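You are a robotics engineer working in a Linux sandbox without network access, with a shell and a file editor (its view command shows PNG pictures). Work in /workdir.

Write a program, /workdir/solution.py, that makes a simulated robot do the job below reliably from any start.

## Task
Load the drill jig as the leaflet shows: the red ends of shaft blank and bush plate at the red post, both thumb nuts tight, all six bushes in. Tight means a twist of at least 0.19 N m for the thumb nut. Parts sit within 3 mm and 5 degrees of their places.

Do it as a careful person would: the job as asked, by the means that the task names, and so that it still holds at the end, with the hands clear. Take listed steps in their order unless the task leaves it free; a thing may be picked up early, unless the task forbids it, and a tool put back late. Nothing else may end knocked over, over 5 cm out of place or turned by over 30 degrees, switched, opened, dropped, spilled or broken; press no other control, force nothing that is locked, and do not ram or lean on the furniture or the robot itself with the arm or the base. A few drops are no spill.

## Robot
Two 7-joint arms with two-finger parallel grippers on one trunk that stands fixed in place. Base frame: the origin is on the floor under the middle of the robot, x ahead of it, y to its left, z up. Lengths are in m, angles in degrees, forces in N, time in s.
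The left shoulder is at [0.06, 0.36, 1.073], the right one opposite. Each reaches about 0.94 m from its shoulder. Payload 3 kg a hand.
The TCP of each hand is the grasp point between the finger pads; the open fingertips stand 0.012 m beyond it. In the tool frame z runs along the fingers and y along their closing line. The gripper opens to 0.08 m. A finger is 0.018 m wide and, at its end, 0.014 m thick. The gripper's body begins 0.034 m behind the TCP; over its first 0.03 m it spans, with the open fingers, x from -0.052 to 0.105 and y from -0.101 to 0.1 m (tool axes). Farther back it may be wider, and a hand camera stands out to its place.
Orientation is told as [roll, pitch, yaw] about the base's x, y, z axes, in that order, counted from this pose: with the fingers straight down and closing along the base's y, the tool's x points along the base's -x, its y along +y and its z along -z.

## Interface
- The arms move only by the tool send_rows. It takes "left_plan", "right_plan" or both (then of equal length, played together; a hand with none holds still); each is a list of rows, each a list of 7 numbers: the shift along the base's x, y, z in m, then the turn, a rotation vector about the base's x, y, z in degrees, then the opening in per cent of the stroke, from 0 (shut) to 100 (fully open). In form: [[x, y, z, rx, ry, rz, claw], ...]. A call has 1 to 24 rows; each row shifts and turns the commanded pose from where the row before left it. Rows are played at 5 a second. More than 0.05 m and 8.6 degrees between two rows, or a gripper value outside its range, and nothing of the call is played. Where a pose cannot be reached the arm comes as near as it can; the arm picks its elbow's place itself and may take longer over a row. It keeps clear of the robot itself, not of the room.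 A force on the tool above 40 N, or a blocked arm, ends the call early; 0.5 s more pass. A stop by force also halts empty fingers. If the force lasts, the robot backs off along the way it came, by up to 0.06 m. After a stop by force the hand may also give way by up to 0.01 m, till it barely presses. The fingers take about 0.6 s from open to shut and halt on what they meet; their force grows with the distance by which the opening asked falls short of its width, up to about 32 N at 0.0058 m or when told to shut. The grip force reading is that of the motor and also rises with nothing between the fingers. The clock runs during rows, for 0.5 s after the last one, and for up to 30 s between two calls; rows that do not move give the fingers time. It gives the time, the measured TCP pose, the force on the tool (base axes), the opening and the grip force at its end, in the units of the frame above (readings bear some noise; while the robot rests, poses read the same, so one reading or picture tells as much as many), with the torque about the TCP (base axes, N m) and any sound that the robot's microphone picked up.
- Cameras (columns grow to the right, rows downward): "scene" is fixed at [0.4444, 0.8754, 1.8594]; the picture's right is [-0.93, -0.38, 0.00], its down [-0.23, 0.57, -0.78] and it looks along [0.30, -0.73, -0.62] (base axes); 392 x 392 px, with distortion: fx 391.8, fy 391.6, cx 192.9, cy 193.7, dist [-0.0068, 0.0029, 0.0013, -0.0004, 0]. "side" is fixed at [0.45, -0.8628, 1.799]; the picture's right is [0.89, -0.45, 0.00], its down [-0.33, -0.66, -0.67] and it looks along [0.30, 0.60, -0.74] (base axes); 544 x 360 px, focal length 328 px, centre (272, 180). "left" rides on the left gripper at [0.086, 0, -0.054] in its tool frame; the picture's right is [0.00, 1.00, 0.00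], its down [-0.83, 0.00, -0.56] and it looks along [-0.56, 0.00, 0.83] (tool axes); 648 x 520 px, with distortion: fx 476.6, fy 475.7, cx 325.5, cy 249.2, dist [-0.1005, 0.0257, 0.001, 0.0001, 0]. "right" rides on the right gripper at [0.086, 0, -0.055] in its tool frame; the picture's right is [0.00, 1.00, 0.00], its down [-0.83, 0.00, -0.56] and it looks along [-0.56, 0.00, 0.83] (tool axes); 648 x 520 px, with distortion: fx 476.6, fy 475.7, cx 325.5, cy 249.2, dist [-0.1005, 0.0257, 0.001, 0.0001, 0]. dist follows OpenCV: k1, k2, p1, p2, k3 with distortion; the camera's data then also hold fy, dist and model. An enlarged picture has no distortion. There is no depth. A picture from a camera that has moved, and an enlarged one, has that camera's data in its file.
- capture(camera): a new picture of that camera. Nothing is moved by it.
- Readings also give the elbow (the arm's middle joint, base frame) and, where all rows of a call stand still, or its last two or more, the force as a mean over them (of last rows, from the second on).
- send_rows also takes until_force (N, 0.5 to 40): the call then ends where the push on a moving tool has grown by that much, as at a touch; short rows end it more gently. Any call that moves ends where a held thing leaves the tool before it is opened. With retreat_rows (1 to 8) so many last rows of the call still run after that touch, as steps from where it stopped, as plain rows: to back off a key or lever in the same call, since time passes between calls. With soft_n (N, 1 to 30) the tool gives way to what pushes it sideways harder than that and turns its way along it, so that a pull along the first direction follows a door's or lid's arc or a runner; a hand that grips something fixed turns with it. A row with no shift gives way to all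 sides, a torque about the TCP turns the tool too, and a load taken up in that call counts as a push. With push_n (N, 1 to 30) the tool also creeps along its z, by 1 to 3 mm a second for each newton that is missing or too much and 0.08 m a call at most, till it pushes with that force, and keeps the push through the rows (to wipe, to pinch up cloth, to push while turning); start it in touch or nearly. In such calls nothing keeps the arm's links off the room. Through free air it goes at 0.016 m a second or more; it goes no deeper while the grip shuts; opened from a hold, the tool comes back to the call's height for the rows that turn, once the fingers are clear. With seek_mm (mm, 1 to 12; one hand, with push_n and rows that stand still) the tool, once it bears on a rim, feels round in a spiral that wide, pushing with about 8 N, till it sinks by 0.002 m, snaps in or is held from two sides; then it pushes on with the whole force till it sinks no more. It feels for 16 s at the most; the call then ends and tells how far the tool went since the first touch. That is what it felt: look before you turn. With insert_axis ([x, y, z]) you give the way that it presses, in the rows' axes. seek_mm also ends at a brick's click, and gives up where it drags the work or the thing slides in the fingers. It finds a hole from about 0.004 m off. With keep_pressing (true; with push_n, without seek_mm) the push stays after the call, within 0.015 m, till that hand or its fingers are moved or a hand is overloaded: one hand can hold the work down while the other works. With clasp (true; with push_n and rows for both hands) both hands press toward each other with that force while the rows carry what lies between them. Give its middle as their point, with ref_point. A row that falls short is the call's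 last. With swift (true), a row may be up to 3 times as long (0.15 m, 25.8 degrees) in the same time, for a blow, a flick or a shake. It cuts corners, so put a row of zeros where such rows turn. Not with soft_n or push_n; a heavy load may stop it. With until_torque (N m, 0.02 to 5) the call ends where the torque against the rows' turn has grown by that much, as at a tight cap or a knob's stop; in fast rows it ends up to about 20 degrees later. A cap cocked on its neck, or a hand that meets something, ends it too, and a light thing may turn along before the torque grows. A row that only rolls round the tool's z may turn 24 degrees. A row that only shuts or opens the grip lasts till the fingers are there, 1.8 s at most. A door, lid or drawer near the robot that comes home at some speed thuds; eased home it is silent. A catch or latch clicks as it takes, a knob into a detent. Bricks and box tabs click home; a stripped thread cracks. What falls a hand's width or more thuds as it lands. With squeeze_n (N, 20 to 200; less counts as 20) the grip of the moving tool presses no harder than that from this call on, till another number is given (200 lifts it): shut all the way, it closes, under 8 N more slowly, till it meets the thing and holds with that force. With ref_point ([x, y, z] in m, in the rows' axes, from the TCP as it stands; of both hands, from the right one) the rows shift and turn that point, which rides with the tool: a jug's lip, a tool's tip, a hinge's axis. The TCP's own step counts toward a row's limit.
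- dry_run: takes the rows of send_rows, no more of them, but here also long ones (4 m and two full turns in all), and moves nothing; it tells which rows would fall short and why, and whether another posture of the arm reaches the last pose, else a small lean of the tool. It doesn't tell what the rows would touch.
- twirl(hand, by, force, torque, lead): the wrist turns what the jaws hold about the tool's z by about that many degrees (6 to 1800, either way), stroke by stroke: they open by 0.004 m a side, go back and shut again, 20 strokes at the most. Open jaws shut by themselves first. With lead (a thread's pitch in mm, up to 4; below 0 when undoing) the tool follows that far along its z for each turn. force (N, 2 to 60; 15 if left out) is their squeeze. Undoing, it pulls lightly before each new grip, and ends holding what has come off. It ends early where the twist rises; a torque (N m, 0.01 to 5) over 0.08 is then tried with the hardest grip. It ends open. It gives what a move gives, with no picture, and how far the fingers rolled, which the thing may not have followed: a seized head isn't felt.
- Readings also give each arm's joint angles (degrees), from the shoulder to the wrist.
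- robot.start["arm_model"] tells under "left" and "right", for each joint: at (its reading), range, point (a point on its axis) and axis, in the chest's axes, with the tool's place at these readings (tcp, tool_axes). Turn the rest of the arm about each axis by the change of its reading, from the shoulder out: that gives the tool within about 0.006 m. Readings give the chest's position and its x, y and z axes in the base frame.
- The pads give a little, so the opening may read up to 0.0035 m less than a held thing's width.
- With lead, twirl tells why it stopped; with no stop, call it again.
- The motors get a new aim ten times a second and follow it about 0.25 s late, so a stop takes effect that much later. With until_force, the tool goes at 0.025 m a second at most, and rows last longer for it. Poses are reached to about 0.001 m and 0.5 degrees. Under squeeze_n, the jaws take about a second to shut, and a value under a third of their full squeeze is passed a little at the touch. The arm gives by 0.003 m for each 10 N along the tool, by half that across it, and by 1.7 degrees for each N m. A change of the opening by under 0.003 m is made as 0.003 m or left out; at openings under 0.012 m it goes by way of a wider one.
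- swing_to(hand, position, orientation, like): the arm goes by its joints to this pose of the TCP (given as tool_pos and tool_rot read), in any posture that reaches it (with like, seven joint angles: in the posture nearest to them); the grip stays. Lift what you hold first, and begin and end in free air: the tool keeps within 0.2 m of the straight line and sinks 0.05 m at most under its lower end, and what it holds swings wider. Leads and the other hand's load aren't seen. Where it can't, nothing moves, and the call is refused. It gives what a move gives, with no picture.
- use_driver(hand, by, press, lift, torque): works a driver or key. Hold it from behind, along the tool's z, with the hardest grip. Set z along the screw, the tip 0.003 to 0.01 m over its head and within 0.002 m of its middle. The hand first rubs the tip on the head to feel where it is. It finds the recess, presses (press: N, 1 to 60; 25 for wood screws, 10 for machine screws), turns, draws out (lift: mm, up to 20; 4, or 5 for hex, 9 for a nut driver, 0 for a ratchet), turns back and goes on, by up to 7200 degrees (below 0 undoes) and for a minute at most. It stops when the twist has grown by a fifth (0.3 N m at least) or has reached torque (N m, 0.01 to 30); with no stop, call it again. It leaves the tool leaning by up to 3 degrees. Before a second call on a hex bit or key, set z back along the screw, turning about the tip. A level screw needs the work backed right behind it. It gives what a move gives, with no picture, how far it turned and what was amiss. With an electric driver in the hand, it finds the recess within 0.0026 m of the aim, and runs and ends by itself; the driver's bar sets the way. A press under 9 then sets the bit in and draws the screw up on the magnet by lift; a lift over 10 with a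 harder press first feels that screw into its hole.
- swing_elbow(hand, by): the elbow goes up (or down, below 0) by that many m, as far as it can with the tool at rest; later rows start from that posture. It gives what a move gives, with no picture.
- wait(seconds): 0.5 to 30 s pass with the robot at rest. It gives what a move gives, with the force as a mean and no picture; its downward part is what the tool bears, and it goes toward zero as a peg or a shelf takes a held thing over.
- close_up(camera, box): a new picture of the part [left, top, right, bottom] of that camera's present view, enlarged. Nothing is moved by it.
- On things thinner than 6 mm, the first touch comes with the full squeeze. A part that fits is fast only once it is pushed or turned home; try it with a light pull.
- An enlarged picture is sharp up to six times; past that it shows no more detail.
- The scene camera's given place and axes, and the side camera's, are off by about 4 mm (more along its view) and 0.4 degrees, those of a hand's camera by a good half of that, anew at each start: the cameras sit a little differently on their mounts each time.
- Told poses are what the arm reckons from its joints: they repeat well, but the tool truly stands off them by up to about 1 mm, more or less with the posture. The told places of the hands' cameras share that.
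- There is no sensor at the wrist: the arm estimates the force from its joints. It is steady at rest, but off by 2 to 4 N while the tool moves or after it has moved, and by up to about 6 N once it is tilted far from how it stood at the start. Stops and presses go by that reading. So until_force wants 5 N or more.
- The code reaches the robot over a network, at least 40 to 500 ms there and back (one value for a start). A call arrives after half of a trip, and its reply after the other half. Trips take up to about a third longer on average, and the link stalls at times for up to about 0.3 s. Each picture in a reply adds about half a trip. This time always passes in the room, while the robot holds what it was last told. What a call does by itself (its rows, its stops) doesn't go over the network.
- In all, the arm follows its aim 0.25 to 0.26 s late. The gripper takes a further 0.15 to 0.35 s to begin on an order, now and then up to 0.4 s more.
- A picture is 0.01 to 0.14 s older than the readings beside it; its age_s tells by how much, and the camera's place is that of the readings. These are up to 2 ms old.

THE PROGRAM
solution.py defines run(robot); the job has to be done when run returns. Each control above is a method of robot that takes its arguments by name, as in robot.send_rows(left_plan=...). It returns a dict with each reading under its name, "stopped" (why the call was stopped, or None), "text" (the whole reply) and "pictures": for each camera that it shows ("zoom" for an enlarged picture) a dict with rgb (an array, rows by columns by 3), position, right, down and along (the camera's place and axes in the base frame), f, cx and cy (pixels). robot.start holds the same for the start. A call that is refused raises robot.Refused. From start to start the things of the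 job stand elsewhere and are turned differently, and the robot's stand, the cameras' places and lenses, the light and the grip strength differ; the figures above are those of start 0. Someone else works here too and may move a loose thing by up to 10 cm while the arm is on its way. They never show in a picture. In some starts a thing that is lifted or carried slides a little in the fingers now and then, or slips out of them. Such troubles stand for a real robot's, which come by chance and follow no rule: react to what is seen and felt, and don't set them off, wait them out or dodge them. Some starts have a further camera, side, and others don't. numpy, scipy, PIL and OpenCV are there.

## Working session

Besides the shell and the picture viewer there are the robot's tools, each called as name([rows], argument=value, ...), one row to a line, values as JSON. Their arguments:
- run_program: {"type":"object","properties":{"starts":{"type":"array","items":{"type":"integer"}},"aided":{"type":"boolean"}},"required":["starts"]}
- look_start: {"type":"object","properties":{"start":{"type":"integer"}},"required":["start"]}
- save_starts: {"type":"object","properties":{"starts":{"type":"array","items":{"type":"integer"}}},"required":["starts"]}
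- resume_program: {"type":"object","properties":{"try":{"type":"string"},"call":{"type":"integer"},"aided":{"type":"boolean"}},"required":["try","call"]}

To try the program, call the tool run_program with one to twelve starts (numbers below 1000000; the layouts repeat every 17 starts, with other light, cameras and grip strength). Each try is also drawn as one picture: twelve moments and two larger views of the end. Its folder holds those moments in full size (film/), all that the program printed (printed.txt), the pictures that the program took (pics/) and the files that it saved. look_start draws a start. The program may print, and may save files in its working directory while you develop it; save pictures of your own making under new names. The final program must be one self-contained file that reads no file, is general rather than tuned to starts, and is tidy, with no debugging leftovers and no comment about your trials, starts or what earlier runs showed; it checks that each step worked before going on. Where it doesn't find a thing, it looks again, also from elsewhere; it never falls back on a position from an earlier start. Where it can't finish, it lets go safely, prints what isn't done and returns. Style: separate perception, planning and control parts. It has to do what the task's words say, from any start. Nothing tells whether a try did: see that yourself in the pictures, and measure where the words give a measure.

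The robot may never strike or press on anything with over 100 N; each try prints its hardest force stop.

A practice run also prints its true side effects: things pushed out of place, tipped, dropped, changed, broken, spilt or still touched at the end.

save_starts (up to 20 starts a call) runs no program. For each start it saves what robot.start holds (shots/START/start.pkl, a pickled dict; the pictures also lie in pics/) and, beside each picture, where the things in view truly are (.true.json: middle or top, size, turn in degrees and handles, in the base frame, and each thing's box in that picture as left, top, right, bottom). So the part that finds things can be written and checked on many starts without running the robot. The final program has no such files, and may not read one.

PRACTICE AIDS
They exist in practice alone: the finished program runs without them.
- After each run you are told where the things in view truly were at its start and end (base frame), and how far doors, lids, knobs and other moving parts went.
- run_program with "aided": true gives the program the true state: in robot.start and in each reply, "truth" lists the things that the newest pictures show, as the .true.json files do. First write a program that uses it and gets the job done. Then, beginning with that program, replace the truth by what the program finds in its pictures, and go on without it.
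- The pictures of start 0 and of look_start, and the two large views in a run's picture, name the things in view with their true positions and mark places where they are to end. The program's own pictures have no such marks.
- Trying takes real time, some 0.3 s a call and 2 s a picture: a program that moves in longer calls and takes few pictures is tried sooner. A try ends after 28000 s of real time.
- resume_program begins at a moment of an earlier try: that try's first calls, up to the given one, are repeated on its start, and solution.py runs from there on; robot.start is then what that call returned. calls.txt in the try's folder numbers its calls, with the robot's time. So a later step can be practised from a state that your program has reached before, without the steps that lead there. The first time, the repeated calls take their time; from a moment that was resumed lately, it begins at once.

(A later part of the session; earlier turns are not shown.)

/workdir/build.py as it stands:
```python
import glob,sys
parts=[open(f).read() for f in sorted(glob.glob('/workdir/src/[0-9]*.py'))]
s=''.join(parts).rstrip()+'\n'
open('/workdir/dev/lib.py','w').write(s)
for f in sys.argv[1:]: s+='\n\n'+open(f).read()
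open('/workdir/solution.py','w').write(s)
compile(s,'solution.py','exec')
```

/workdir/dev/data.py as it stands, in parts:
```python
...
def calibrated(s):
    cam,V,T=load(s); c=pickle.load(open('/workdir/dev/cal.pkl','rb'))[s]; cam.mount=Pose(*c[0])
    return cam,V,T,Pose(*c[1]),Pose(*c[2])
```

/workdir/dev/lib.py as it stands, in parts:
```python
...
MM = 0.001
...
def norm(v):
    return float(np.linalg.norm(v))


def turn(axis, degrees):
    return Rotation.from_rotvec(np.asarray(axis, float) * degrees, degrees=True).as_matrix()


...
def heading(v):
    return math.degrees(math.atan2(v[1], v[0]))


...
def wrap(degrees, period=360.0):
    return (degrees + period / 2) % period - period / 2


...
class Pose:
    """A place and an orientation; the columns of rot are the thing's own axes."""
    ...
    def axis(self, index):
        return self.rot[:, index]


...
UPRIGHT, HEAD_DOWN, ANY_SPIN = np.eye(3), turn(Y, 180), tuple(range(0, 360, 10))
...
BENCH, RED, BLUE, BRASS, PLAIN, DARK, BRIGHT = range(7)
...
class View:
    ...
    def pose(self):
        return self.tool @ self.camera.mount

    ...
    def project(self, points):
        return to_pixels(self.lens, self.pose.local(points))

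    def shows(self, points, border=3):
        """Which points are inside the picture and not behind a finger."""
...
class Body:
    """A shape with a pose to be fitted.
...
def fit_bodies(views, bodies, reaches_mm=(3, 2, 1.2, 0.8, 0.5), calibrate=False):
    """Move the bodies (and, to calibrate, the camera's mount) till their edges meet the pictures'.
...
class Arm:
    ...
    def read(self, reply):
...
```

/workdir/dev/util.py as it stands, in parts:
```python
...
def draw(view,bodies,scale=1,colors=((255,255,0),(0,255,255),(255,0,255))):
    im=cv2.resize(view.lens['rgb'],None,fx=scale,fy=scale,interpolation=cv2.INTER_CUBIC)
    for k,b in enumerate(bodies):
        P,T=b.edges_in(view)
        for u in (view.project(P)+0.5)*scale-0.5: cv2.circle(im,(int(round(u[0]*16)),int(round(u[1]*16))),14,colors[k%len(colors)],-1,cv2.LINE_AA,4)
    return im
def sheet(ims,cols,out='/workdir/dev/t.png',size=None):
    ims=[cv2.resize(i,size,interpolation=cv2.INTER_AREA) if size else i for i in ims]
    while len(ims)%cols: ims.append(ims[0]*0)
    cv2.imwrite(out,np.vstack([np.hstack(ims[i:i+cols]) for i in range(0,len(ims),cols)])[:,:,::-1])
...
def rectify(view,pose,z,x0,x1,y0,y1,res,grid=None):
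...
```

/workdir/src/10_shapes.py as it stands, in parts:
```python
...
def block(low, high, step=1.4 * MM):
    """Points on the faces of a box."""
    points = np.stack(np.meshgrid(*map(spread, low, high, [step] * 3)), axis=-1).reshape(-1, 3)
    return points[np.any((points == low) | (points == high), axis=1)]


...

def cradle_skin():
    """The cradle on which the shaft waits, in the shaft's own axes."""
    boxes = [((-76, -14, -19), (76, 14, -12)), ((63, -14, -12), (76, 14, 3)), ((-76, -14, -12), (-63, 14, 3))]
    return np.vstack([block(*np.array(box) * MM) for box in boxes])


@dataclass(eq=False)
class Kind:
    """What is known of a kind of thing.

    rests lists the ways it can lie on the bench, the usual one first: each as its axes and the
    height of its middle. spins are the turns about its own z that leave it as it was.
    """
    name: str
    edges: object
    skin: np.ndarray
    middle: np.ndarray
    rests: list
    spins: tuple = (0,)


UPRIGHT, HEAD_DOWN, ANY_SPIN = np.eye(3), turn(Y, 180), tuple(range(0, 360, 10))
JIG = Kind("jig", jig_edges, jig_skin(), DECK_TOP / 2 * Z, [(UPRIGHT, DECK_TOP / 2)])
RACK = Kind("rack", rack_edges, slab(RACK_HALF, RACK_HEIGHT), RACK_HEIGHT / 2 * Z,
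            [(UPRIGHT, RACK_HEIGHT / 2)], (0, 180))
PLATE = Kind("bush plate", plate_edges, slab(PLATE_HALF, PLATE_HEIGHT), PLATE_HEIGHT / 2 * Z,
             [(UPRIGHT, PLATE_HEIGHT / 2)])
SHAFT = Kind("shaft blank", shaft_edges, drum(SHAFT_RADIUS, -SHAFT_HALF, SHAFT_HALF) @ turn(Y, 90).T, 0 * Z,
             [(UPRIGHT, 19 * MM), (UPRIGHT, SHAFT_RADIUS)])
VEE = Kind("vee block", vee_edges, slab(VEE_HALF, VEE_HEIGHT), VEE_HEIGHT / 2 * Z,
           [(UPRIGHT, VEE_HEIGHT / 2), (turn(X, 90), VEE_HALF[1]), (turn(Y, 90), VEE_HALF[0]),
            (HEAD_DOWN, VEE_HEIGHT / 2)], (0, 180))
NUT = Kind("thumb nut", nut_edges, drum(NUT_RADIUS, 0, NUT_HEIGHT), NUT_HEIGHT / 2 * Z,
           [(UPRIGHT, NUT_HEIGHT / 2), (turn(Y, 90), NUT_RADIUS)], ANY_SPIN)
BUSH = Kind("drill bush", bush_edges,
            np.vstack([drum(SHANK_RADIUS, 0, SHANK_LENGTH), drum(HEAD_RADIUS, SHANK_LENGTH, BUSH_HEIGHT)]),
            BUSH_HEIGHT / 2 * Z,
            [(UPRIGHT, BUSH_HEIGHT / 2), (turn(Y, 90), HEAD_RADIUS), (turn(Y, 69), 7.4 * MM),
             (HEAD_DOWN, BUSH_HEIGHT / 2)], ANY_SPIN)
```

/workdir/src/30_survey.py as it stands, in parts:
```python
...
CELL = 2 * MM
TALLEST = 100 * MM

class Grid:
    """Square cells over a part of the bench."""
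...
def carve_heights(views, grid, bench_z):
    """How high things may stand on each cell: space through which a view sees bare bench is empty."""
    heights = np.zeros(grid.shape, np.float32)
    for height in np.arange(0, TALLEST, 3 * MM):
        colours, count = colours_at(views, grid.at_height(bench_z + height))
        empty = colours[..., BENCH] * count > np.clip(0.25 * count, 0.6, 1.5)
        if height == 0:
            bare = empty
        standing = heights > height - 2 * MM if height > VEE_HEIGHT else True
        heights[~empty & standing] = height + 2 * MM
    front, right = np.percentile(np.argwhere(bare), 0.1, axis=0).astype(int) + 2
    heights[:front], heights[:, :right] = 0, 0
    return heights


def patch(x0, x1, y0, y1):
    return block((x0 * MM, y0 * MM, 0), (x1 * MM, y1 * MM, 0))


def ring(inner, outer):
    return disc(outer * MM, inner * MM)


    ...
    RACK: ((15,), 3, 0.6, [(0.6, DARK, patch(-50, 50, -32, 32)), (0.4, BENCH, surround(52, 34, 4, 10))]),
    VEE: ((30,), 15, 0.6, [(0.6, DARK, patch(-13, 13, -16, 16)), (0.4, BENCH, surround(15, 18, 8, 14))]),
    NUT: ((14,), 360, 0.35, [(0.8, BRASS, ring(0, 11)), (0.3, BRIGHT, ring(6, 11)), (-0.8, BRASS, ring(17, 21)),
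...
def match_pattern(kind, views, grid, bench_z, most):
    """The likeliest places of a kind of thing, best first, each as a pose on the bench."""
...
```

View /workdir/dev/t.png

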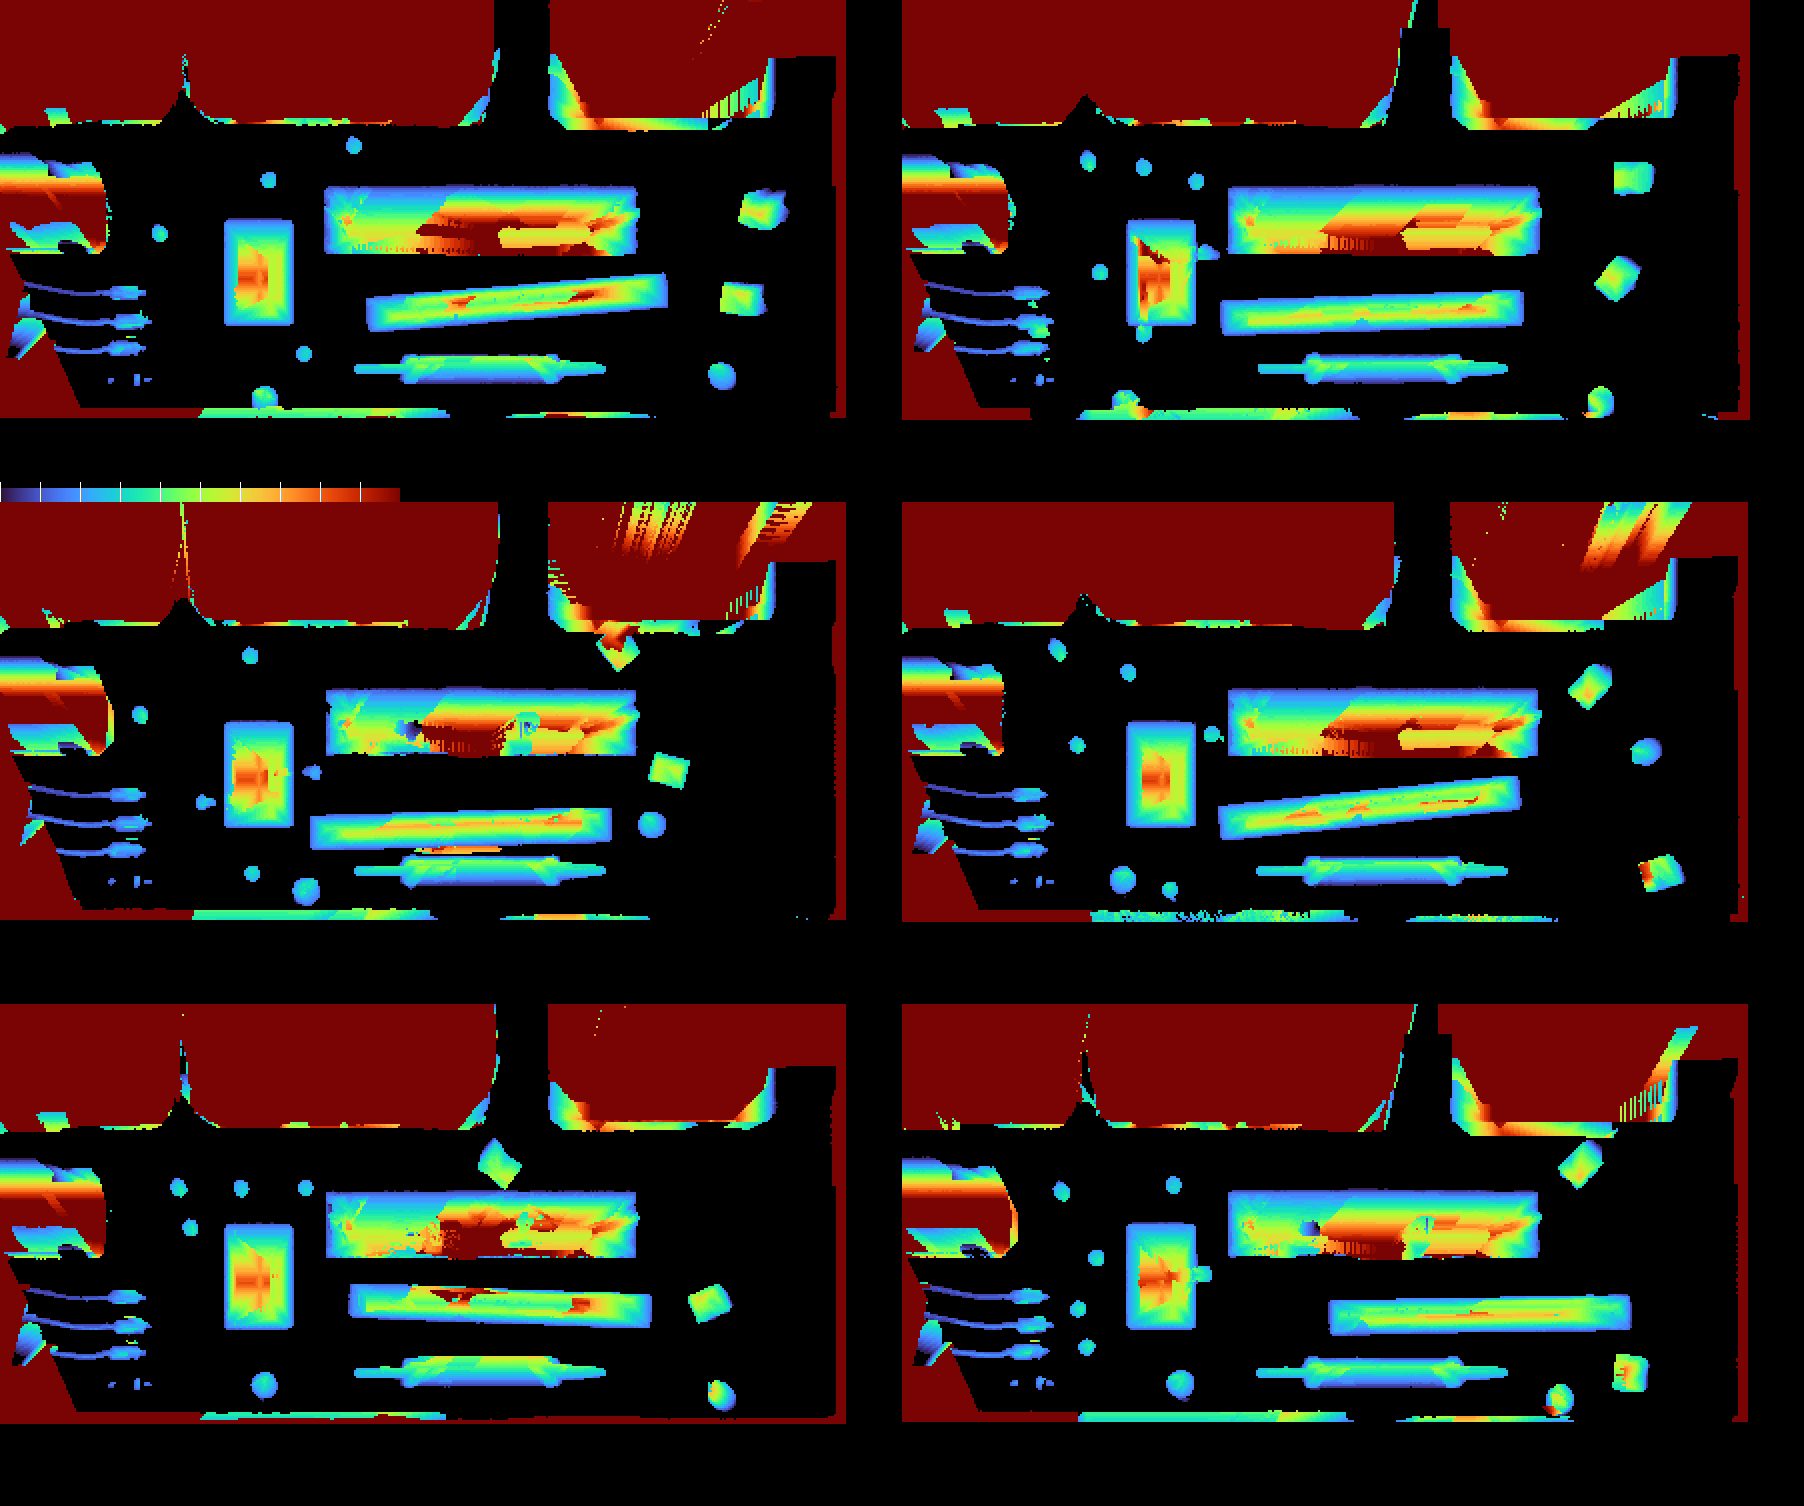

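```bash
cd /workdir/dev; cat > v9.py <<'EOF'
from util import *; import data,sys,time,pickle
cam,V,T,J,P=data.calibrated(27)
Pz=Pose([J.pos[0]+.1,J.pos[1]-.16,J.pos[2]+.001])
ims=[rectify(V[k],Pz,z,-.03,.17,-.13,.13,.0005,.02) for z in (.02,.062) for k in (0,1,3,11)]
sheet(ims,4)
EOF
python3 v9.py
```

```text
(no output)
```

View /workdir/dev/t.png

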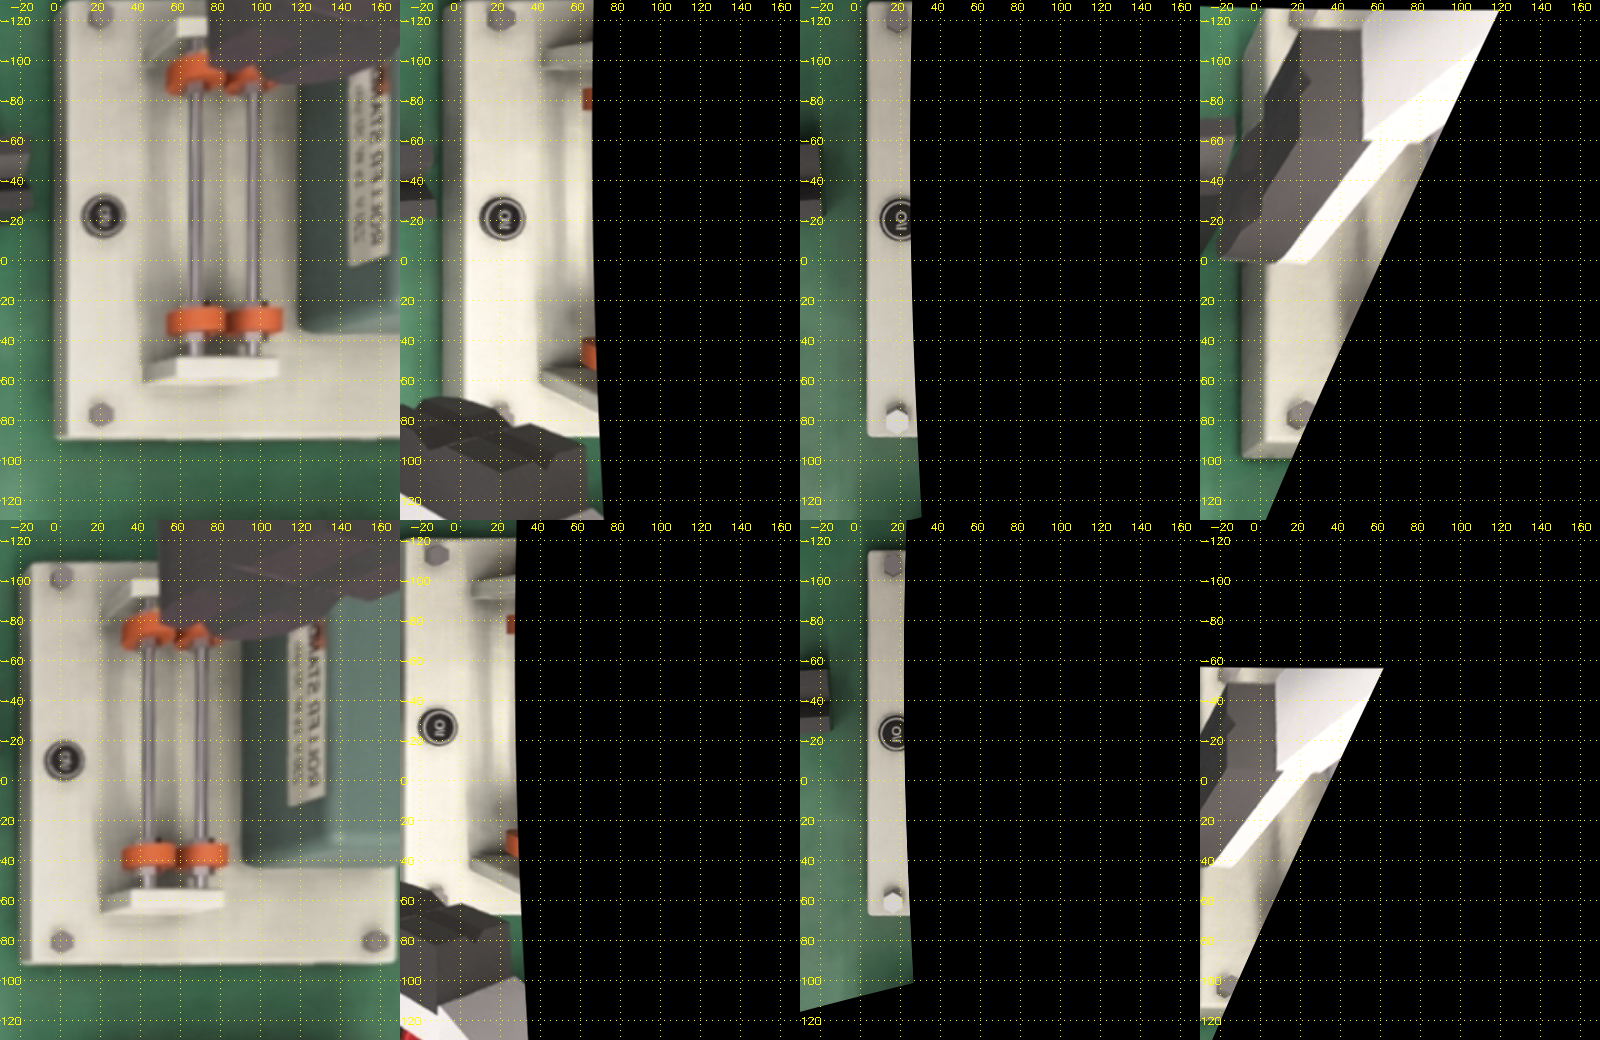

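```bash
cd /workdir && python3 - <<'EOF'
s=open('src/10_shapes.py').read()
a=s.index("def cradle_skin"); b=s.index("@dataclass(eq=False)")
s=s[:a]+'''def blocks(*boxes_mm, step=1.4 * MM):
    return np.vstack([block(*np.array(box) * MM, step) for box in boxes_mm])


'''+s[b:]
s+='''CRADLE = Kind("cradle", None, blocks(((-76, -14, 0), (76, 14, 7)), ((63, -14, 7), (76, 14, 22)),
                                     ((-76, -14, 7), (-63, 14, 22))), 0 * Z, [])
STAND = Kind("roller stand", None, blocks(((-19, -111, 23), (170, 111, 23)), ((17, -90, 64), (75, 90, 64)),
                                          ((45, -115, 100), (170, -85, 100)), ((88, -115, 100), (170, 70, 100))),
             0 * Z, [])
'''
open('src/10_shapes.py','w').write(s)
s=open('src/30_survey.py').read()
s=s.replace("TALLEST = 100 * MM","TALLEST = 76 * MM")
s=s.replace('''    front, right = np.percentile(np.argwhere(bare), 0.1, axis=0).astype(int) + 2
    heights[:front], heights[:, :right] = 0, 0
''','''    front, right = (np.argmax(share > 0.6 * share.max()) + 3 for share in (bare.mean(axis=1), bare.mean(axis=0)))
    heights[:front], heights[:, :right] = 0, 0
''')
s=s.replace("heights[~empty & standing] = height + 2 * MM","heights[~empty & standing] = height + 1.5 * MM")
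s=s.replace('''    VEE: ((30,)''','''    STAND: ((20,), 3, 0.7, [(0.3, DARK, ring(0, 9)), (0.3, BRIGHT, ring(13, 17)),
                            (0.2, BRIGHT, patch(-15, 15, -105, 105)), (0.2, BENCH, patch(-32, -24, -110, 110)),
                            (-0.3, BENCH, patch(20, 60, -105, 105))]),
    VEE: ((30,)''')
s+='''

@dataclass(eq=False)
class Thing:
    kind: Kind
    pose: Pose
    support: float = 1.0

    @property
    def middle(self):
        return self.pose(self.kind.middle)

    @property
    def upright(self):
        return self.pose.rot[2, 2] > 0.98


def fit_thing(kind, views, pose, reaches_mm=(4, 3, 2, 1.2, 0.8, 0.5), slack=(5, 5, 1, 0, 0, 10), hidden=None):
    """The thing at the pose near this one that suits the views best. slack: mm and degrees."""
    body = Body(kind.edges, pose, np.array(slack) * [MM, MM, MM, 1, 1, 1], pivot=kind.middle, hidden=hidden)
    fit_bodies(views, [body], reaches_mm)
    return Thing(kind, body.pose, body.support if body.seen >= 12 else 0.0)


def resting_poses(kind, rest, place):
    """The poses, one for each distinct heading, of a thing that rests like this on that place."""
    rot, height = rest
    if kind.spins is ANY_SPIN and abs(rot[2, 2]) > 0.99:
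        yaws = [0]
    else:
        yaws = range(0, 360 if kind is BUSH or kind is VEE and abs(rot[2, 2]) < 0.1 else 180, 30)
    rots = [turn(Z, yaw) @ rot for yaw in yaws]
    return [Pose(place + height * Z - rot @ kind.middle, rot) for rot in rots]
'''
open('src/30_survey.py','w').write(s)
EOF
python3 build.py dev/exp_base.py dev/exp4.py; cd dev; cat > v10.py <<'EOF'
from util import *; import data,sys,time,pickle
for s in data.STARTS:
    cam,V,T,J,P=data.calibrated(s); t0=time.time(); S=V[:12]
    g=Grid(J.pos-[.24,.40,0],J.pos+[.16,.44,0])
    out=[]
    for kind,n in ((STAND,2),(RACK,2),(SHAFT,2),(VEE,4),(NUT,4),(BUSH,9)):
        F=match_pattern(kind,S,g,J.pos[2]+.0006,n); tr=np.array([t['centre'][:2] for t in T if t['name']==kind.name] or [J.pos[:2]+([.12,-.18] if kind is STAND else [-.052,.222])])
        out.append(kind.name[-5:]+' '+' '.join(('%.2f/%d'%(f.score,d*1000) if d<.01 else '(%.2f)'%f.score) for f in F for d in [np.linalg.norm(tr-f.pos[:2],axis=1).min()]))
    print(s,' | '.join(out),round(time.time()-t0,1))
EOF
python3 v10.py
```

```text
17 stand 0.91/2 | rack 0.91/0 | blank 0.93/1 (0.76) | block 0.97/1 0.97/2 (0.75) (0.75) | b nut 0.94/1 0.67/2 (0.49) (0.36) |  bush 0.87/0 0.87/1 0.86/1 0.82/0 0.70/0 0.63/1 (0.59) (0.55) (0.54) 7.9
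18 stand 0.88/2 | rack 0.83/2 | blank 0.85/1 (0.75) | block 0.96/1 0.94/2 (0.74) (0.74) | b nut 0.92/0 0.66/2 (0.41) (0.37) |  bush 0.92/0 0.91/0 0.86/2 0.84/2 0.83/1 (0.76) (0.64) (0.61) (0.54) 7.8
19 stand 0.89/0 | rack 0.89/0 (0.61) | blank 0.95/2 (0.76) | block 0.94/1 0.89/1 (0.73) (0.73) | b nut 0.94/2 0.78/2 (0.49) (0.36) |  bush 0.90/0 0.87/1 0.87/0 0.84/0 0.82/1 0.76/1 (0.56) (0.54) (0.52) 7.7
20 stand 0.90/2 | rack 0.86/2 | blank 0.96/2 (0.75) | block 0.94/2 0.87/2 (0.75) (0.73) | b nut 0.93/2 0.77/1 (0.51) (0.36) |  bush 0.93/1 0.87/0 0.81/1 0.74/2 0.65/3 0.61/4 (0.55) (0.54) (0.54) 7.5
21 stand 0.87/0 | rack 0.90/2 | blank 0.91/2 (0.76) | block 0.96/0 0.82/2 (0.73) (0.72) | b nut 0.82/2 0.74/2 (0.44) (0.38) |  bush 0.90/1 0.88/1 0.82/0 0.66/0 0.66/4 (0.64) (0.61) (0.59) (0.57) 7.3
22 stand 0.87/2 | rack 0.91/1 | blank 0.93/1 (0.76) | block 0.96/1 0.96/2 (0.74) (0.72) | b nut 0.84/3 0.70/2 (0.49) (0.37) |  bush 0.90/0 0.90/1 0.89/0 0.84/0 0.72/0 0.64/1 (0.58) (0.57) (0.57) 7.4
23 stand 0.86/0 | rack 0.82/0 | blank 0.94/2 (0.75) | block 0.97/2 0.83/4 (0.70) (0.70) | b nut 0.98/1 0.84/1 (0.48) (0.36) |  bush 0.96/0 0.93/0 0.92/1 0.87/1 0.85/2 0.84/0 (0.60) (0.57) (0.56) 7.4
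24 stand 0.91/0 | rack 0.90/2 (0.60) | blank 0.95/3 (0.76) | block 0.97/2 0.94/5 (0.74) (0.72) | b nut 0.95/2 0.85/1 (0.49) (0.35) |  bush 0.90/2 0.89/2 0.86/2 0.78/1 (0.76) 0.69/3 (0.67) 0.62/3 (0.59) 7.1
25 stand 0.90/0 | rack 0.89/1 (0.60) | blank 0.95/2 (0.76) | block 0.96/0 0.96/1 (0.73) (0.72) | b nut 0.90/1 0.78/2 (0.48) (0.35) |  bush 0.88/1 0.86/1 0.80/2 0.74/0 0.71/2 0.71/0 (0.59) (0.59) (0.58) 7.0
26 stand 0.90/0 | rack 0.89/2 (0.62) | blank 0.96/2 (0.75) | block 0.92/1 0.88/1 (0.75) (0.72) | b nut 0.77/2 0.75/3 (0.50) (0.37) |  bush 0.91/1 0.90/0 0.85/1 0.83/0 0.79/0 (0.72) 0.69/1 (0.57) (0.55) 7.1
27 stand 0.89/2 | rack 0.87/2 | blank 0.95/2 (0.75) | block 0.96/1 0.90/2 (0.73) (0.73) | b nut 0.89/1 0.80/1 (0.50) (0.36) |  bush 0.91/0 0.91/0 0.90/1 0.89/1 0.86/0 0.69/1 (0.57) (0.51) (0.51) 7.2
28 stand 0.91/2 | rack 0.85/0 | blank 0.96/1 (0.76) | block 0.97/1 0.91/0 (0.72) (0.71) | b nut 0.96/1 0.89/1 (0.56) (0.41) |  bush 0.93/1 0.92/0 0.86/1 0.86/0 0.78/0 0.78/0 (0.73) (0.69) (0.66) 7.4
29 stand 0.87/0 | rack 0.85/1 | blank 0.96/2 (0.75) | block 0.95/2 0.95/1 (0.75) (0.74) | b nut 0.88/1 0.78/0 (0.47) (0.46) |  bush 0.93/0 0.92/1 0.91/1 0.86/1 0.83/0 (0.75) 0.70/1 (0.66) (0.63) 7.4
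30 stand 0.90/2 | rack 0.87/2 (0.62) | blank 0.96/2 (0.76) | block 0.95/2 0.95/3 (0.74) (0.73) | b nut 0.93/2 0.81/1 (0.54) (0.37) |  bush 0.92/1 0.89/0 0.86/1 0.86/1 0.71/1 0.69/1 (0.66) (0.63) (0.58) 7.3
31 stand 0.89/2 | rack 0.89/2 | blank 0.96/3 (0.76) | block 0.95/2 0.91/7 (0.75) (0.74) | b nut 0.81/1 0.76/1 (0.51) (0.36) |  bush 0.94/1 0.92/3 0.90/0 0.88/2 (0.76) (0.75) 0.71/0 0.61/3 (0.58) 7.2
32 stand 0.90/0 | rack 0.92/0 (0.61) | blank 0.95/1 (0.76) | block 0.95/0 0.95/1 (0.75) (0.73) | b nut 0.95/0 0.74/2 (0.51) (0.36) |  bush 0.92/1 0.90/1 0.90/1 0.86/1 0.83/1 0.78/1 (0.62) (0.59) (0.58) 7.3
33 stand 0.87/2 | rack 0.92/2 | blank 0.88/1 (0.76) | block 0.94/2 0.92/3 (0.73) (0.72) | b nut 0.73/2 0.69/3 (0.43) (0.40) |  bush 0.94/0 0.93/1 0.92/1 0.90/0 0.83/0 0.77/0 (0.58) (0.57) (0.56) 7.3
```

```bash
cd /workdir/dev; cat > v11.py <<'EOF'
from util import *; import data,sys,time,pickle
for s in data.STARTS:
    cam,V,T,J,P=data.calibrated(s); t0=time.time(); S=V[:12]; bz=J.pos[2]+.0006
    g=Grid(J.pos-[.24,.40,0],J.pos+[.16,.44,0])
    F=match_pattern(BUSH,S,g,bz,30); tr=[t for t in T if t['name']==BUSH.name]; trp=np.array([t['centre'][:2] for t in tr])
    out=[]
    for i,f in enumerate(F):
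        d=np.linalg.norm(trp-f.pos[:2],axis=1); true=d.min()<.008
        W=sorted([v for v in S if v.shows(f.pos[None])[0]],key=lambda v:norm(v.pose.pos-f.pos))[:5]
        if not W or (not true and i>13): continue
        res=[]
        for k,rest in enumerate(BUSH.rests+[(UPRIGHT,.015)]):
            res.append(max(fit_thing(BUSH,W,p,(3,2,1.2,.8)).support for p in resting_poses(BUSH,rest,f.pos)[::1]))
        if true: t=tr[d.argmin()]; out.append('#%d %.2f T%d/%d %s'%(i,f.score,t['tilt'],t['centre'][2]*1000-800,' '.join('%d'%(r*100) for r in res)))
        else: out.append('(%d)'%(max(res)*100))
    print(s,' | '.join(out),round(time.time()-t0,1),flush=True)
EOF
timeout 570 python3 v11.py
```

```text
17 #0 0.87 T0/15 27 15 15 14 42 | #1 0.87 T0/10 56 16 19 15 21 | #2 0.86 T0/10 42 19 18 21 41 | #3 0.82 T0/15 31 16 16 13 44 | #4 0.70 T0/10 58 15 20 18 28 | #5 0.63 T0/10 56 20 20 18 23 | (13) | (21) | (28) | (18) | (12) | (20) | (29) | (24) 6.0
18 #0 0.92 T0/10 38 16 17 16 38 | #1 0.91 T0/10 29 14 20 10 36 | #2 0.86 T0/10 35 21 18 15 32 | #3 0.84 T0/10 35 17 17 20 21 | #4 0.83 T0/10 41 18 17 17 26 | (16) | (26) | (32) | (22) | (11) | #10 0.53 T69/7 20 20 51 20 14 | (27) | (20) | (20) 5.4
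19 #0 0.90 T0/10 35 14 18 12 32 | #1 0.87 T0/10 36 16 16 18 37 | #2 0.87 T0/15 28 15 13 12 47 | #3 0.84 T0/15 22 16 15 15 48 | #4 0.82 T0/10 45 16 16 18 24 | #5 0.76 T0/10 47 14 16 14 17 | (16) | (20) | (10) | (11) | (19) | (20) | (28) | (21) 6.8
20 #0 0.93 T0/10 42 17 16 17 39 | #1 0.87 T0/15 24 16 15 10 44 | #2 0.81 T0/15 27 17 15 16 45 | #3 0.74 T0/10 36 18 15 18 29 | #4 0.65 T90/8 13 24 22 18 10 | #5 0.61 T90/8 15 20 18 14 8 | (20) | (12) | (21) | (26) | (17) | (23) | (14) | (9) 6.0
21 #0 0.90 T0/10 53 17 17 18 54 | #1 0.88 T0/10 44 18 19 18 37 | #2 0.82 T0/15 29 14 14 16 48 | #3 0.66 T0/10 48 17 16 23 23 | #4 0.66 T90/8 23 39 26 18 13 | (23) | (21) | (19) | (33) | #9 0.55 T69/7 16 19 48 15 13 | (8) | (17) | (18) | (24) 5.7
22 #0 0.90 T0/10 43 17 18 17 19 | #1 0.90 T0/10 43 17 15 11 31 | #2 0.89 T0/10 34 16 16 13 20 | #3 0.84 T0/10 26 15 16 12 29 | #4 0.72 T0/10 36 16 16 20 36 | #5 0.64 T0/10 44 18 19 15 44 | (18) | (29) | (23) | (19) | (23) | (9) | (16) | (18) 6.3
23 #0 0.96 T0/10 29 15 16 20 38 | #1 0.93 T0/10 48 18 20 16 50 | #2 0.92 T0/10 33 14 15 16 39 | #3 0.87 T0/10 40 17 17 16 28 | #4 0.85 T0/10 29 16 14 18 30 | #5 0.84 T0/15 25 12 12 13 39 | (0) | (25) | (20) | (14) | (28) | (21) | (9) | (18) 6.1
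24 #0 0.90 T0/10 47 16 16 23 20 | #1 0.89 T0/10 42 17 16 23 40 | #2 0.86 T0/10 48 16 16 17 44 | #3 0.78 T0/10 47 17 20 21 31 | (15) | #5 0.69 T0/10 47 15 17 22 22 | (10) | #7 0.62 T0/10 45 16 18 19 16 | (35) | (23) | (22) | (13) | (10) | (10) 5.3
25 #0 0.88 T0/10 45 15 15 14 42 | #1 0.86 T0/10 48 17 18 18 35 | #2 0.80 T0/10 44 17 17 20 31 | #3 0.74 T0/10 42 15 16 14 16 | #4 0.71 T0/10 49 17 18 23 18 | #5 0.71 T0/10 47 16 16 22 23 | (29) | (28) | (22) | (14) | (29) | (20) | (12) | (20) 5.8
26 #0 0.91 T0/10 37 16 15 16 40 | #1 0.90 T0/10 52 16 17 22 22 | #2 0.85 T0/10 41 14 17 17 34 | #3 0.83 T0/15 29 14 13 13 47 | #4 0.79 T0/10 59 17 18 23 22 | (13) | #6 0.69 T0/10 53 15 18 24 50 | (16) | (17) | (19) | (23) | (11) | (17) | (10) 6.1
27 #0 0.91 T0/10 46 16 17 16 48 | #1 0.91 T0/10 32 17 16 19 36 | #2 0.90 T0/10 35 15 16 20 37 | #3 0.89 T0/10 41 16 17 15 39 | #4 0.86 T0/10 51 16 18 13 51 | #5 0.69 T0/10 42 18 15 16 40 | (17) | (30) | (9) | (17) | (9) | (21) | (14) | (20) 6.9
28 #0 0.93 T0/10 50 17 19 20 55 | #1 0.92 T0/10 40 17 18 21 40 | #2 0.86 T0/10 41 20 18 19 28 | #3 0.86 T0/10 48 17 19 18 21 | #4 0.78 T0/15 25 15 15 13 38 | #5 0.78 T0/10 41 20 19 19 35 | (16) | (31) | (0) | (11) | (27) | (24) | (25) | (12) 4.9
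29 #0 0.93 T0/10 43 21 17 19 42 | #1 0.92 T0/10 38 20 16 15 37 | #2 0.91 T0/10 41 20 21 13 35 | #3 0.86 T0/10 39 16 14 11 30 | #4 0.83 T0/10 48 21 18 17 26 | (17) | #6 0.70 T0/10 50 18 18 21 49 | (22) | (24) | (21) | (15) | (25) | (26) | (28) 5.1
30 #0 0.92 T0/10 36 15 15 15 39 | #1 0.89 T0/10 35 17 16 17 34 | #2 0.86 T0/10 47 16 16 22 32 | #3 0.86 T0/10 49 18 17 18 27 | #4 0.71 T0/10 55 16 20 19 29 | #5 0.69 T69/7 15 20 37 16 11 | (27) | (33) | (25) | (22) | (23) | (16) | (11) | (16) 5.7
31 #0 0.94 T0/10 38 15 14 16 41 | #1 0.92 T0/10 35 17 17 16 21 | #2 0.90 T0/10 31 19 16 16 38 | #3 0.88 T0/10 47 18 18 17 28 | #6 0.71 T90/8 13 42 21 10 11 | #7 0.61 T90/8 14 38 18 14 13 | (20) | (33) | (25) | (25) | (18) | (12) 5.7
32 #0 0.92 T0/10 36 12 14 14 36 | #1 0.90 T0/10 32 13 16 15 31 | #2 0.90 T0/10 46 14 15 19 35 | #3 0.86 T0/10 35 18 17 14 37 | #4 0.83 T0/10 37 15 15 11 35 | #5 0.78 T0/10 34 15 16 18 26 | (21) | (9) | (6) | (25) | (30) | (16) | (17) | (18) 6.0
33 #0 0.94 T0/10 37 14 15 13 38 | #1 0.93 T0/10 46 16 18 15 47 | #2 0.92 T0/10 32 16 15 12 34 | #3 0.90 T0/10 36 14 17 11 16 | #4 0.83 T0/10 33 15 20 20 27 | #5 0.77 T0/10 45 18 17 18 23 | (20) | (26) | (18) | (22) | (16) | (10) | (30) | (16) 5.4
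```

```bash
cd /workdir/dev; cat > v12.py <<'EOF'
from util import *; import data,sys,time,pickle
rng=np.random.default_rng(0)
kind={'b':BUSH,'n':NUT,'v':VEE}[sys.argv[1]]
for s in data.STARTS:
    cam,V,T,J,P=data.calibrated(s); t0=time.time(); bz=J.pos[2]+.0006
    out=[]
    for t in T:
        if t['name']!=kind.name: continue
        W=[v for v in V if isinstance(v.tag,dict) and v.tag['centre']==t['centre']]
        if len(W)<2: continue
        place=np.array([*t['centre'][:2],bz])+[*rng.normal(0,.0015,2),0]
        res=[max((fit_thing(kind,W,p) for p in resting_poses(kind,rest,place)),key=lambda x:x.support) for rest in kind.rests+[(UPRIGHT,.015)]*(kind is BUSH)]
        b=max(res,key=lambda x:x.support); e=(b.middle-t['centre']-(J.pos-[round(J.pos[0]-.022,2)+.022,round(J.pos[1],2),.7994]))*1000
        out.append('T%d/%d %s [%.1f %.1f %.1f]%s'%(t['tilt'],round(t['centre'][2]*1000-800),' '.join('%d'%(r.support*100) for r in res),*e,' y%.1f'%wrap(heading(b.pose.axis(0))-t['yaw'],180) if kind is VEE else ''))
    print(s,' | '.join(out),round(time.time()-t0,1),flush=True)
EOF
(python3 v12.py b > b.txt &  python3 v12.py n; python3 v12.py v; wait; cat b.txt)
```

```text
17 T0/7 89 39 [0.0 -0.3 0.6] | T0/7 89 42 [0.2 -0.4 0.5] 0.2
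18 T0/7 81 41 [0.1 0.6 0.5] | T0/7 76 41 [-0.0 0.6 0.5] 0.2
19 T0/7 71 39 [-0.1 -0.2 -0.6] | T0/7 73 41 [0.2 -1.0 -0.3] 0.2
20 T0/7 93 43 [3.0 -0.3 0.7] | T0/7 84 44 [4.2 -0.8 0.2] 0.2
21 T0/7 93 41 [-0.4 0.5 0.6] | T0/7 80 44 [0.0 -0.1 0.6] 0.2
22 T0/7 96 45 [0.2 -0.0 0.6] | T0/7 91 43 [-0.3 -0.3 0.5] 0.2
23 T0/7 84 41 [0.2 0.5 1.0] | T0/7 80 37 [0.4 0.6 0.8] 0.2
24 T0/7 95 43 [-0.3 -0.9 0.5] | T0/7 78 44 [0.4 -0.0 -0.2] 0.2
25 T0/7 100 35 [-0.6 -0.8 1.1] | T0/7 84 43 [0.7 0.4 0.3] 0.2
26 T0/7 74 40 [-0.2 0.1 -0.1] | T0/7 95 47 [0.2 -0.6 0.8] 0.2
27 T0/7 90 45 [-0.7 0.8 1.0] | T0/7 95 42 [-0.1 -0.1 1.4] 0.1
28 T0/7 85 40 [0.3 -0.0 0.5] | T0/7 91 45 [-0.1 -0.5 0.6] 0.1
29 T0/7 89 41 [-0.2 -0.0 1.0] | T0/7 84 41 [0.0 0.5 0.5] 0.2
30 T0/7 82 41 [0.7 0.1 0.5] | T0/7 83 39 [0.2 0.1 0.6] 0.2
31 T0/7 100 41 [-0.1 -0.7 1.5] | T0/7 77 39 [0.1 0.4 0.7] 0.2
32 T0/7 91 39 [-0.4 -0.6 0.9] | T0/7 94 43 [-0.8 -0.0 1.3] 0.2
33 T0/7 86 44 [0.5 0.3 0.8] | T0/7 78 38 [-0.5 0.7 0.5] 0.2
17 T0/15 93 23 78 78 [0.3 -0.5 0.8] y-0.5 | T0/15 80 22 68 60 [0.2 -0.3 0.8] y-0.6 1.4
18 T0/15 86 33 77 75 [0.8 1.1 -0.0] y0.3 | T0/15 75 31 56 59 [0.2 0.3 1.6] y-0.5 1.7
19 T0/15 95 34 67 72 [0.2 0.1 -0.1] y-0.1 | T0/15 97 35 75 79 [0.7 -0.0 -0.5] y-0.2 1.5
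20 T0/15 95 28 75 65 [3.4 -0.5 0.5] y-0.6 | T0/15 97 32 74 80 [4.3 -0.3 0.0] y-0.1 1.5
21 T0/15 94 38 74 83 [0.0 -0.4 0.2] y0.4 | T0/15 96 29 78 76 [0.4 -0.2 0.4] y0.3 1.6
22 T0/15 97 36 67 78 [-0.1 -0.2 0.1] y-0.1 | T0/15 98 36 66 79 [-0.5 0.2 0.2] y-0.3 1.5
23 T0/15 93 17 81 81 [0.2 0.3 0.3] y-0.1 | T0/15 94 32 77 76 [0.8 -0.1 0.0] y0.3 1.5
24 T0/15 94 38 70 80 [0.9 0.4 -0.4] y0.6 | T0/15 96 35 81 79 [1.1 0.6 -0.0] y0.0 1.4
25 T0/15 95 25 76 80 [0.3 -0.2 0.3] y0.3 | T0/15 98 29 71 76 [0.0 0.0 0.7] y-0.5 1.5
26 T0/15 97 40 84 81 [0.4 0.1 0.4] y-0.0 | T0/15 73 19 65 64 [0.4 0.3 0.5] y0.2 1.4
27 T0/15 89 24 76 73 [-0.4 -0.2 1.3] y-0.3 | T0/15 91 22 78 78 [0.2 0.5 1.2] y0.0 1.4
28 T0/15 84 27 70 67 [-0.3 -0.5 0.2] y-0.1 | T0/15 95 16 81 81 [-0.2 -0.3 -0.3] y0.3 1.5
29 T0/15 96 31 83 79 [0.0 0.4 1.1] y-0.5 | T0/15 96 35 76 81 [0.4 0.1 0.4] y0.5 1.6
30 T0/15 84 43 68 74 [0.4 -0.1 0.2] y0.0 | T0/15 96 43 77 79 [0.3 0.4 0.8] y0.0 1.6
31 T0/15 100 47 78 89 [1.0 -0.2 0.4] y0.4 | T0/15 84 36 65 70 [-0.2 0.4 1.1] y-0.5 1.5
32 T0/15 94 32 69 75 [0.2 0.3 0.5] y0.1 | T0/15 92 18 74 74 [0.2 -0.4 0.5] y-0.2 1.6
33 T0/15 94 27 74 81 [-0.6 0.7 0.3] y0.3 | T0/15 99 24 85 82 [0.5 1.0 -0.4] y-0.2 1.5
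17 T0/15 51 30 31 22 80 [0.3 0.3 0.2] | T0/10 92 33 37 35 61 [0.2 0.6 0.3] | T0/10 94 34 30 32 64 [0.1 0.1 0.5] | T0/15 58 32 32 24 83 [0.2 0.0 0.7] | T0/10 94 30 25 34 55 [0.6 -0.3 0.2] | T0/10 95 37 32 35 57 [0.4 -0.4 0.2] 2.4
18 T0/10 58 27 28 31 41 [0.9 0.3 0.4] | T0/10 46 27 35 29 36 [0.4 0.2 0.6] | T69/7 27 54 93 27 28 [0.6 0.5 0.5] | T0/10 50 33 31 32 38 [1.0 -0.1 -0.3] | T0/10 56 22 30 36 56 [0.5 -0.9 0.0] | T0/10 60 32 34 30 40 [0.8 0.6 0.4] 2.3
19 T0/15 64 31 28 29 71 [-0.0 0.3 -0.3] | T0/15 62 27 26 26 75 [-0.2 0.1 -0.5] | T0/10 84 27 34 35 52 [0.1 -0.0 -0.1] | T0/10 95 33 30 32 56 [0.2 0.1 -0.9] | T0/10 82 38 34 30 54 [0.2 1.1 -0.4] | T0/10 92 38 31 33 54 [0.6 0.4 -0.2] 2.4
20 T0/15 43 29 28 27 69 [3.7 -0.0 0.2] | T0/15 44 30 36 27 64 [3.8 0.4 -0.4] | T0/10 91 34 34 28 53 [3.6 -0.5 0.1] | T90/8 32 81 44 43 22 [3.9 0.2 -0.8] | T90/8 22 80 48 34 25 [3.9 0.6 -0.8] | T0/10 85 30 35 35 50 [3.4 0.5 0.4] 2.5
21 T90/8 25 80 42 44 16 [0.1 0.4 -0.5] | T0/15 52 31 30 27 77 [0.2 -0.1 0.1] | T0/10 91 33 30 30 51 [0.5 0.4 0.4] | T69/7 31 41 92 39 18 [0.6 -0.1 0.2] | T0/10 91 27 32 31 58 [0.7 0.3 0.3] | T0/10 80 30 29 29 58 [0.4 0.3 0.5] 2.6
22 T0/10 82 36 33 35 58 [-0.5 0.6 0.1] | T0/10 88 37 36 26 57 [0.2 0.5 0.0] | T0/10 91 36 30 32 57 [-0.2 0.7 0.9] | T0/10 91 37 35 31 57 [0.2 0.6 0.9] | T0/10 88 30 29 35 86 [-0.2 1.1 1.0] | T0/10 98 35 36 32 58 [0.6 0.0 0.3] 2.5
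23 T0/10 83 28 33 33 54 [0.2 -0.3 0.4] | T0/15 39 27 27 17 63 [0.5 -0.0 0.2] | T0/10 80 35 31 20 40 [0.5 -0.0 0.4] | T0/10 68 31 33 18 46 [0.6 -0.2 0.1] | T0/10 80 31 31 27 48 [0.3 0.6 0.2] | T0/10 55 35 31 26 34 [-0.1 0.3 0.1] 2.6
24 T0/10 97 35 32 34 58 [-0.0 -0.0 -0.4] | T0/10 94 34 33 32 58 [0.1 -0.4 0.1] | T0/10 87 35 36 34 56 [0.0 0.4 -0.4] | T0/10 79 37 36 32 48 [-0.5 -0.1 -0.1] | T0/10 87 30 31 29 56 [-0.3 0.3 -0.2] | T0/10 92 35 35 32 58 [0.5 0.2 -0.4] 2.5
25 T0/10 82 31 33 33 58 [-0.2 -0.2 0.8] | T0/10 89 33 30 32 91 [-0.1 0.1 0.7] | T0/10 95 36 37 36 59 [-0.1 0.1 0.4] | T0/10 90 32 32 32 58 [-0.0 0.1 0.6] | T0/10 90 32 36 22 57 [0.2 0.3 0.2] | T0/10 88 32 33 31 55 [0.4 0.2 0.2] 2.5
26 T0/10 90 32 30 26 53 [-0.1 -0.0 -0.1] | T0/15 45 30 27 21 75 [0.1 -0.3 0.3] | T0/10 96 34 35 32 60 [-0.2 -0.3 0.2] | T0/10 95 30 34 36 57 [-0.3 0.2 0.4] | T0/10 91 28 35 29 55 [-0.4 -0.0 0.3] | T0/10 95 36 35 27 57 [0.2 0.1 0.1] 2.5
27 T0/10 85 29 34 32 51 [-1.1 0.1 0.6] | T0/10 80 31 35 32 51 [-1.2 0.1 0.7] | T0/10 77 38 34 32 52 [-0.8 0.4 1.0] | T0/10 83 36 24 32 84 [-0.5 -0.0 0.9] | T0/10 91 30 28 31 55 [-0.1 0.7 0.5] | T0/10 79 26 23 30 75 [-0.2 0.5 0.9] 2.6
28 T0/10 74 37 33 25 52 [0.4 -0.0 0.3] | T0/10 93 35 33 32 57 [0.1 -0.2 0.6] | T0/10 90 25 36 36 90 [0.5 -0.2 0.8] | T0/15 42 25 26 16 54 [0.3 0.1 0.0] | T0/10 96 31 30 37 66 [0.1 -0.5 0.1] | T0/10 79 38 33 36 56 [0.4 -0.1 0.3] 2.6
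29 T0/10 72 38 34 32 43 [0.0 -0.1 0.8] | T0/10 80 33 31 29 64 [0.4 -0.6 0.7] | T0/10 61 38 31 27 57 [-0.0 0.2 0.6] | T0/10 67 38 42 37 50 [0.3 -0.1 0.5] | T0/10 84 35 30 37 55 [0.6 0.3 0.2] | T0/10 84 34 33 31 53 [-0.2 0.2 0.8] 2.6
30 T0/10 76 38 35 33 42 [0.7 0.1 0.5] | T0/10 64 29 36 21 56 [0.3 -0.2 0.7] | T0/10 62 39 35 32 44 [0.3 -0.1 0.7] | T0/10 74 38 34 39 50 [-0.1 -0.3 0.8] | T0/10 84 38 38 32 55 [0.4 -0.5 0.6] | T69/7 41 61 82 46 37 [-0.0 0.0 0.7] 2.5
31 T0/10 89 30 30 33 63 [-0.3 -0.7 1.2] | T90/8 25 86 44 36 25 [0.7 0.5 -0.8] | T0/10 87 31 32 32 62 [-0.7 0.1 0.9] | T90/8 23 80 45 28 14 [0.3 -0.3 -0.0] | T0/10 92 36 28 29 60 [-0.8 0.2 0.9] | T0/10 94 27 24 29 94 [-0.5 -0.5 0.9] 2.5
32 T0/10 93 33 32 31 54 [0.5 -0.6 0.4] | T0/10 90 29 36 25 53 [-0.1 -0.3 1.1] | T0/10 96 31 33 30 60 [-0.5 -0.2 0.6] | T0/10 89 32 32 29 58 [-0.4 -0.6 0.9] | T0/10 94 34 32 29 62 [0.3 -0.7 0.9] | T0/10 90 27 28 29 90 [-0.3 -0.3 1.2] 2.6
33 T0/10 61 32 34 28 43 [0.3 0.4 0.5] | T0/10 71 31 35 27 42 [0.0 0.4 0.5] | T0/10 57 22 31 33 75 [0.4 0.4 4.8] | T0/10 70 33 34 25 42 [0.5 -0.1 0.3] | T0/10 63 25 21 36 52 [0.7 0.5 0.3] | T0/10 68 29 26 21 42 [0.5 0.7 0.4] 2.5
```

```bash
cd /workdir/dev; cat > v13.py <<'EOF'
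from util import *; import data,sys,time,pickle
ims=[]
for s,k in ((18,1),(18,4),(33,2),(33,0),(28,3),(17,1)):
    cam,V,T,J,P=data.calibrated(s); bz=J.pos[2]+.0006
    t=[t for t in T if t['name']==BUSH.name][k]
    W=[v for v in V if isinstance(v.tag,dict) and v.tag['centre']==t['centre']]
    th=fit_thing(BUSH,W,Pose(np.array(t['centre'])-[0,0,.8106-bz-.0006]))
    for v in W:
        im=draw(v,[Body(bush_edges,th.pose,[1]*6)]); c=v.project(th.middle).astype(int); ims.append(cv2.resize(im[c[1]-130:c[1]+130,c[0]-130:c[0]+130],(390,390)))
    print(th.support)
sheet(ims,4)
EOF
python3 v13.py
```

```text
0.45918367346938777
0.5526315789473685
0.5789473684210527
0.6122448979591837
0.5612244897959183
0.9387755102040817
```

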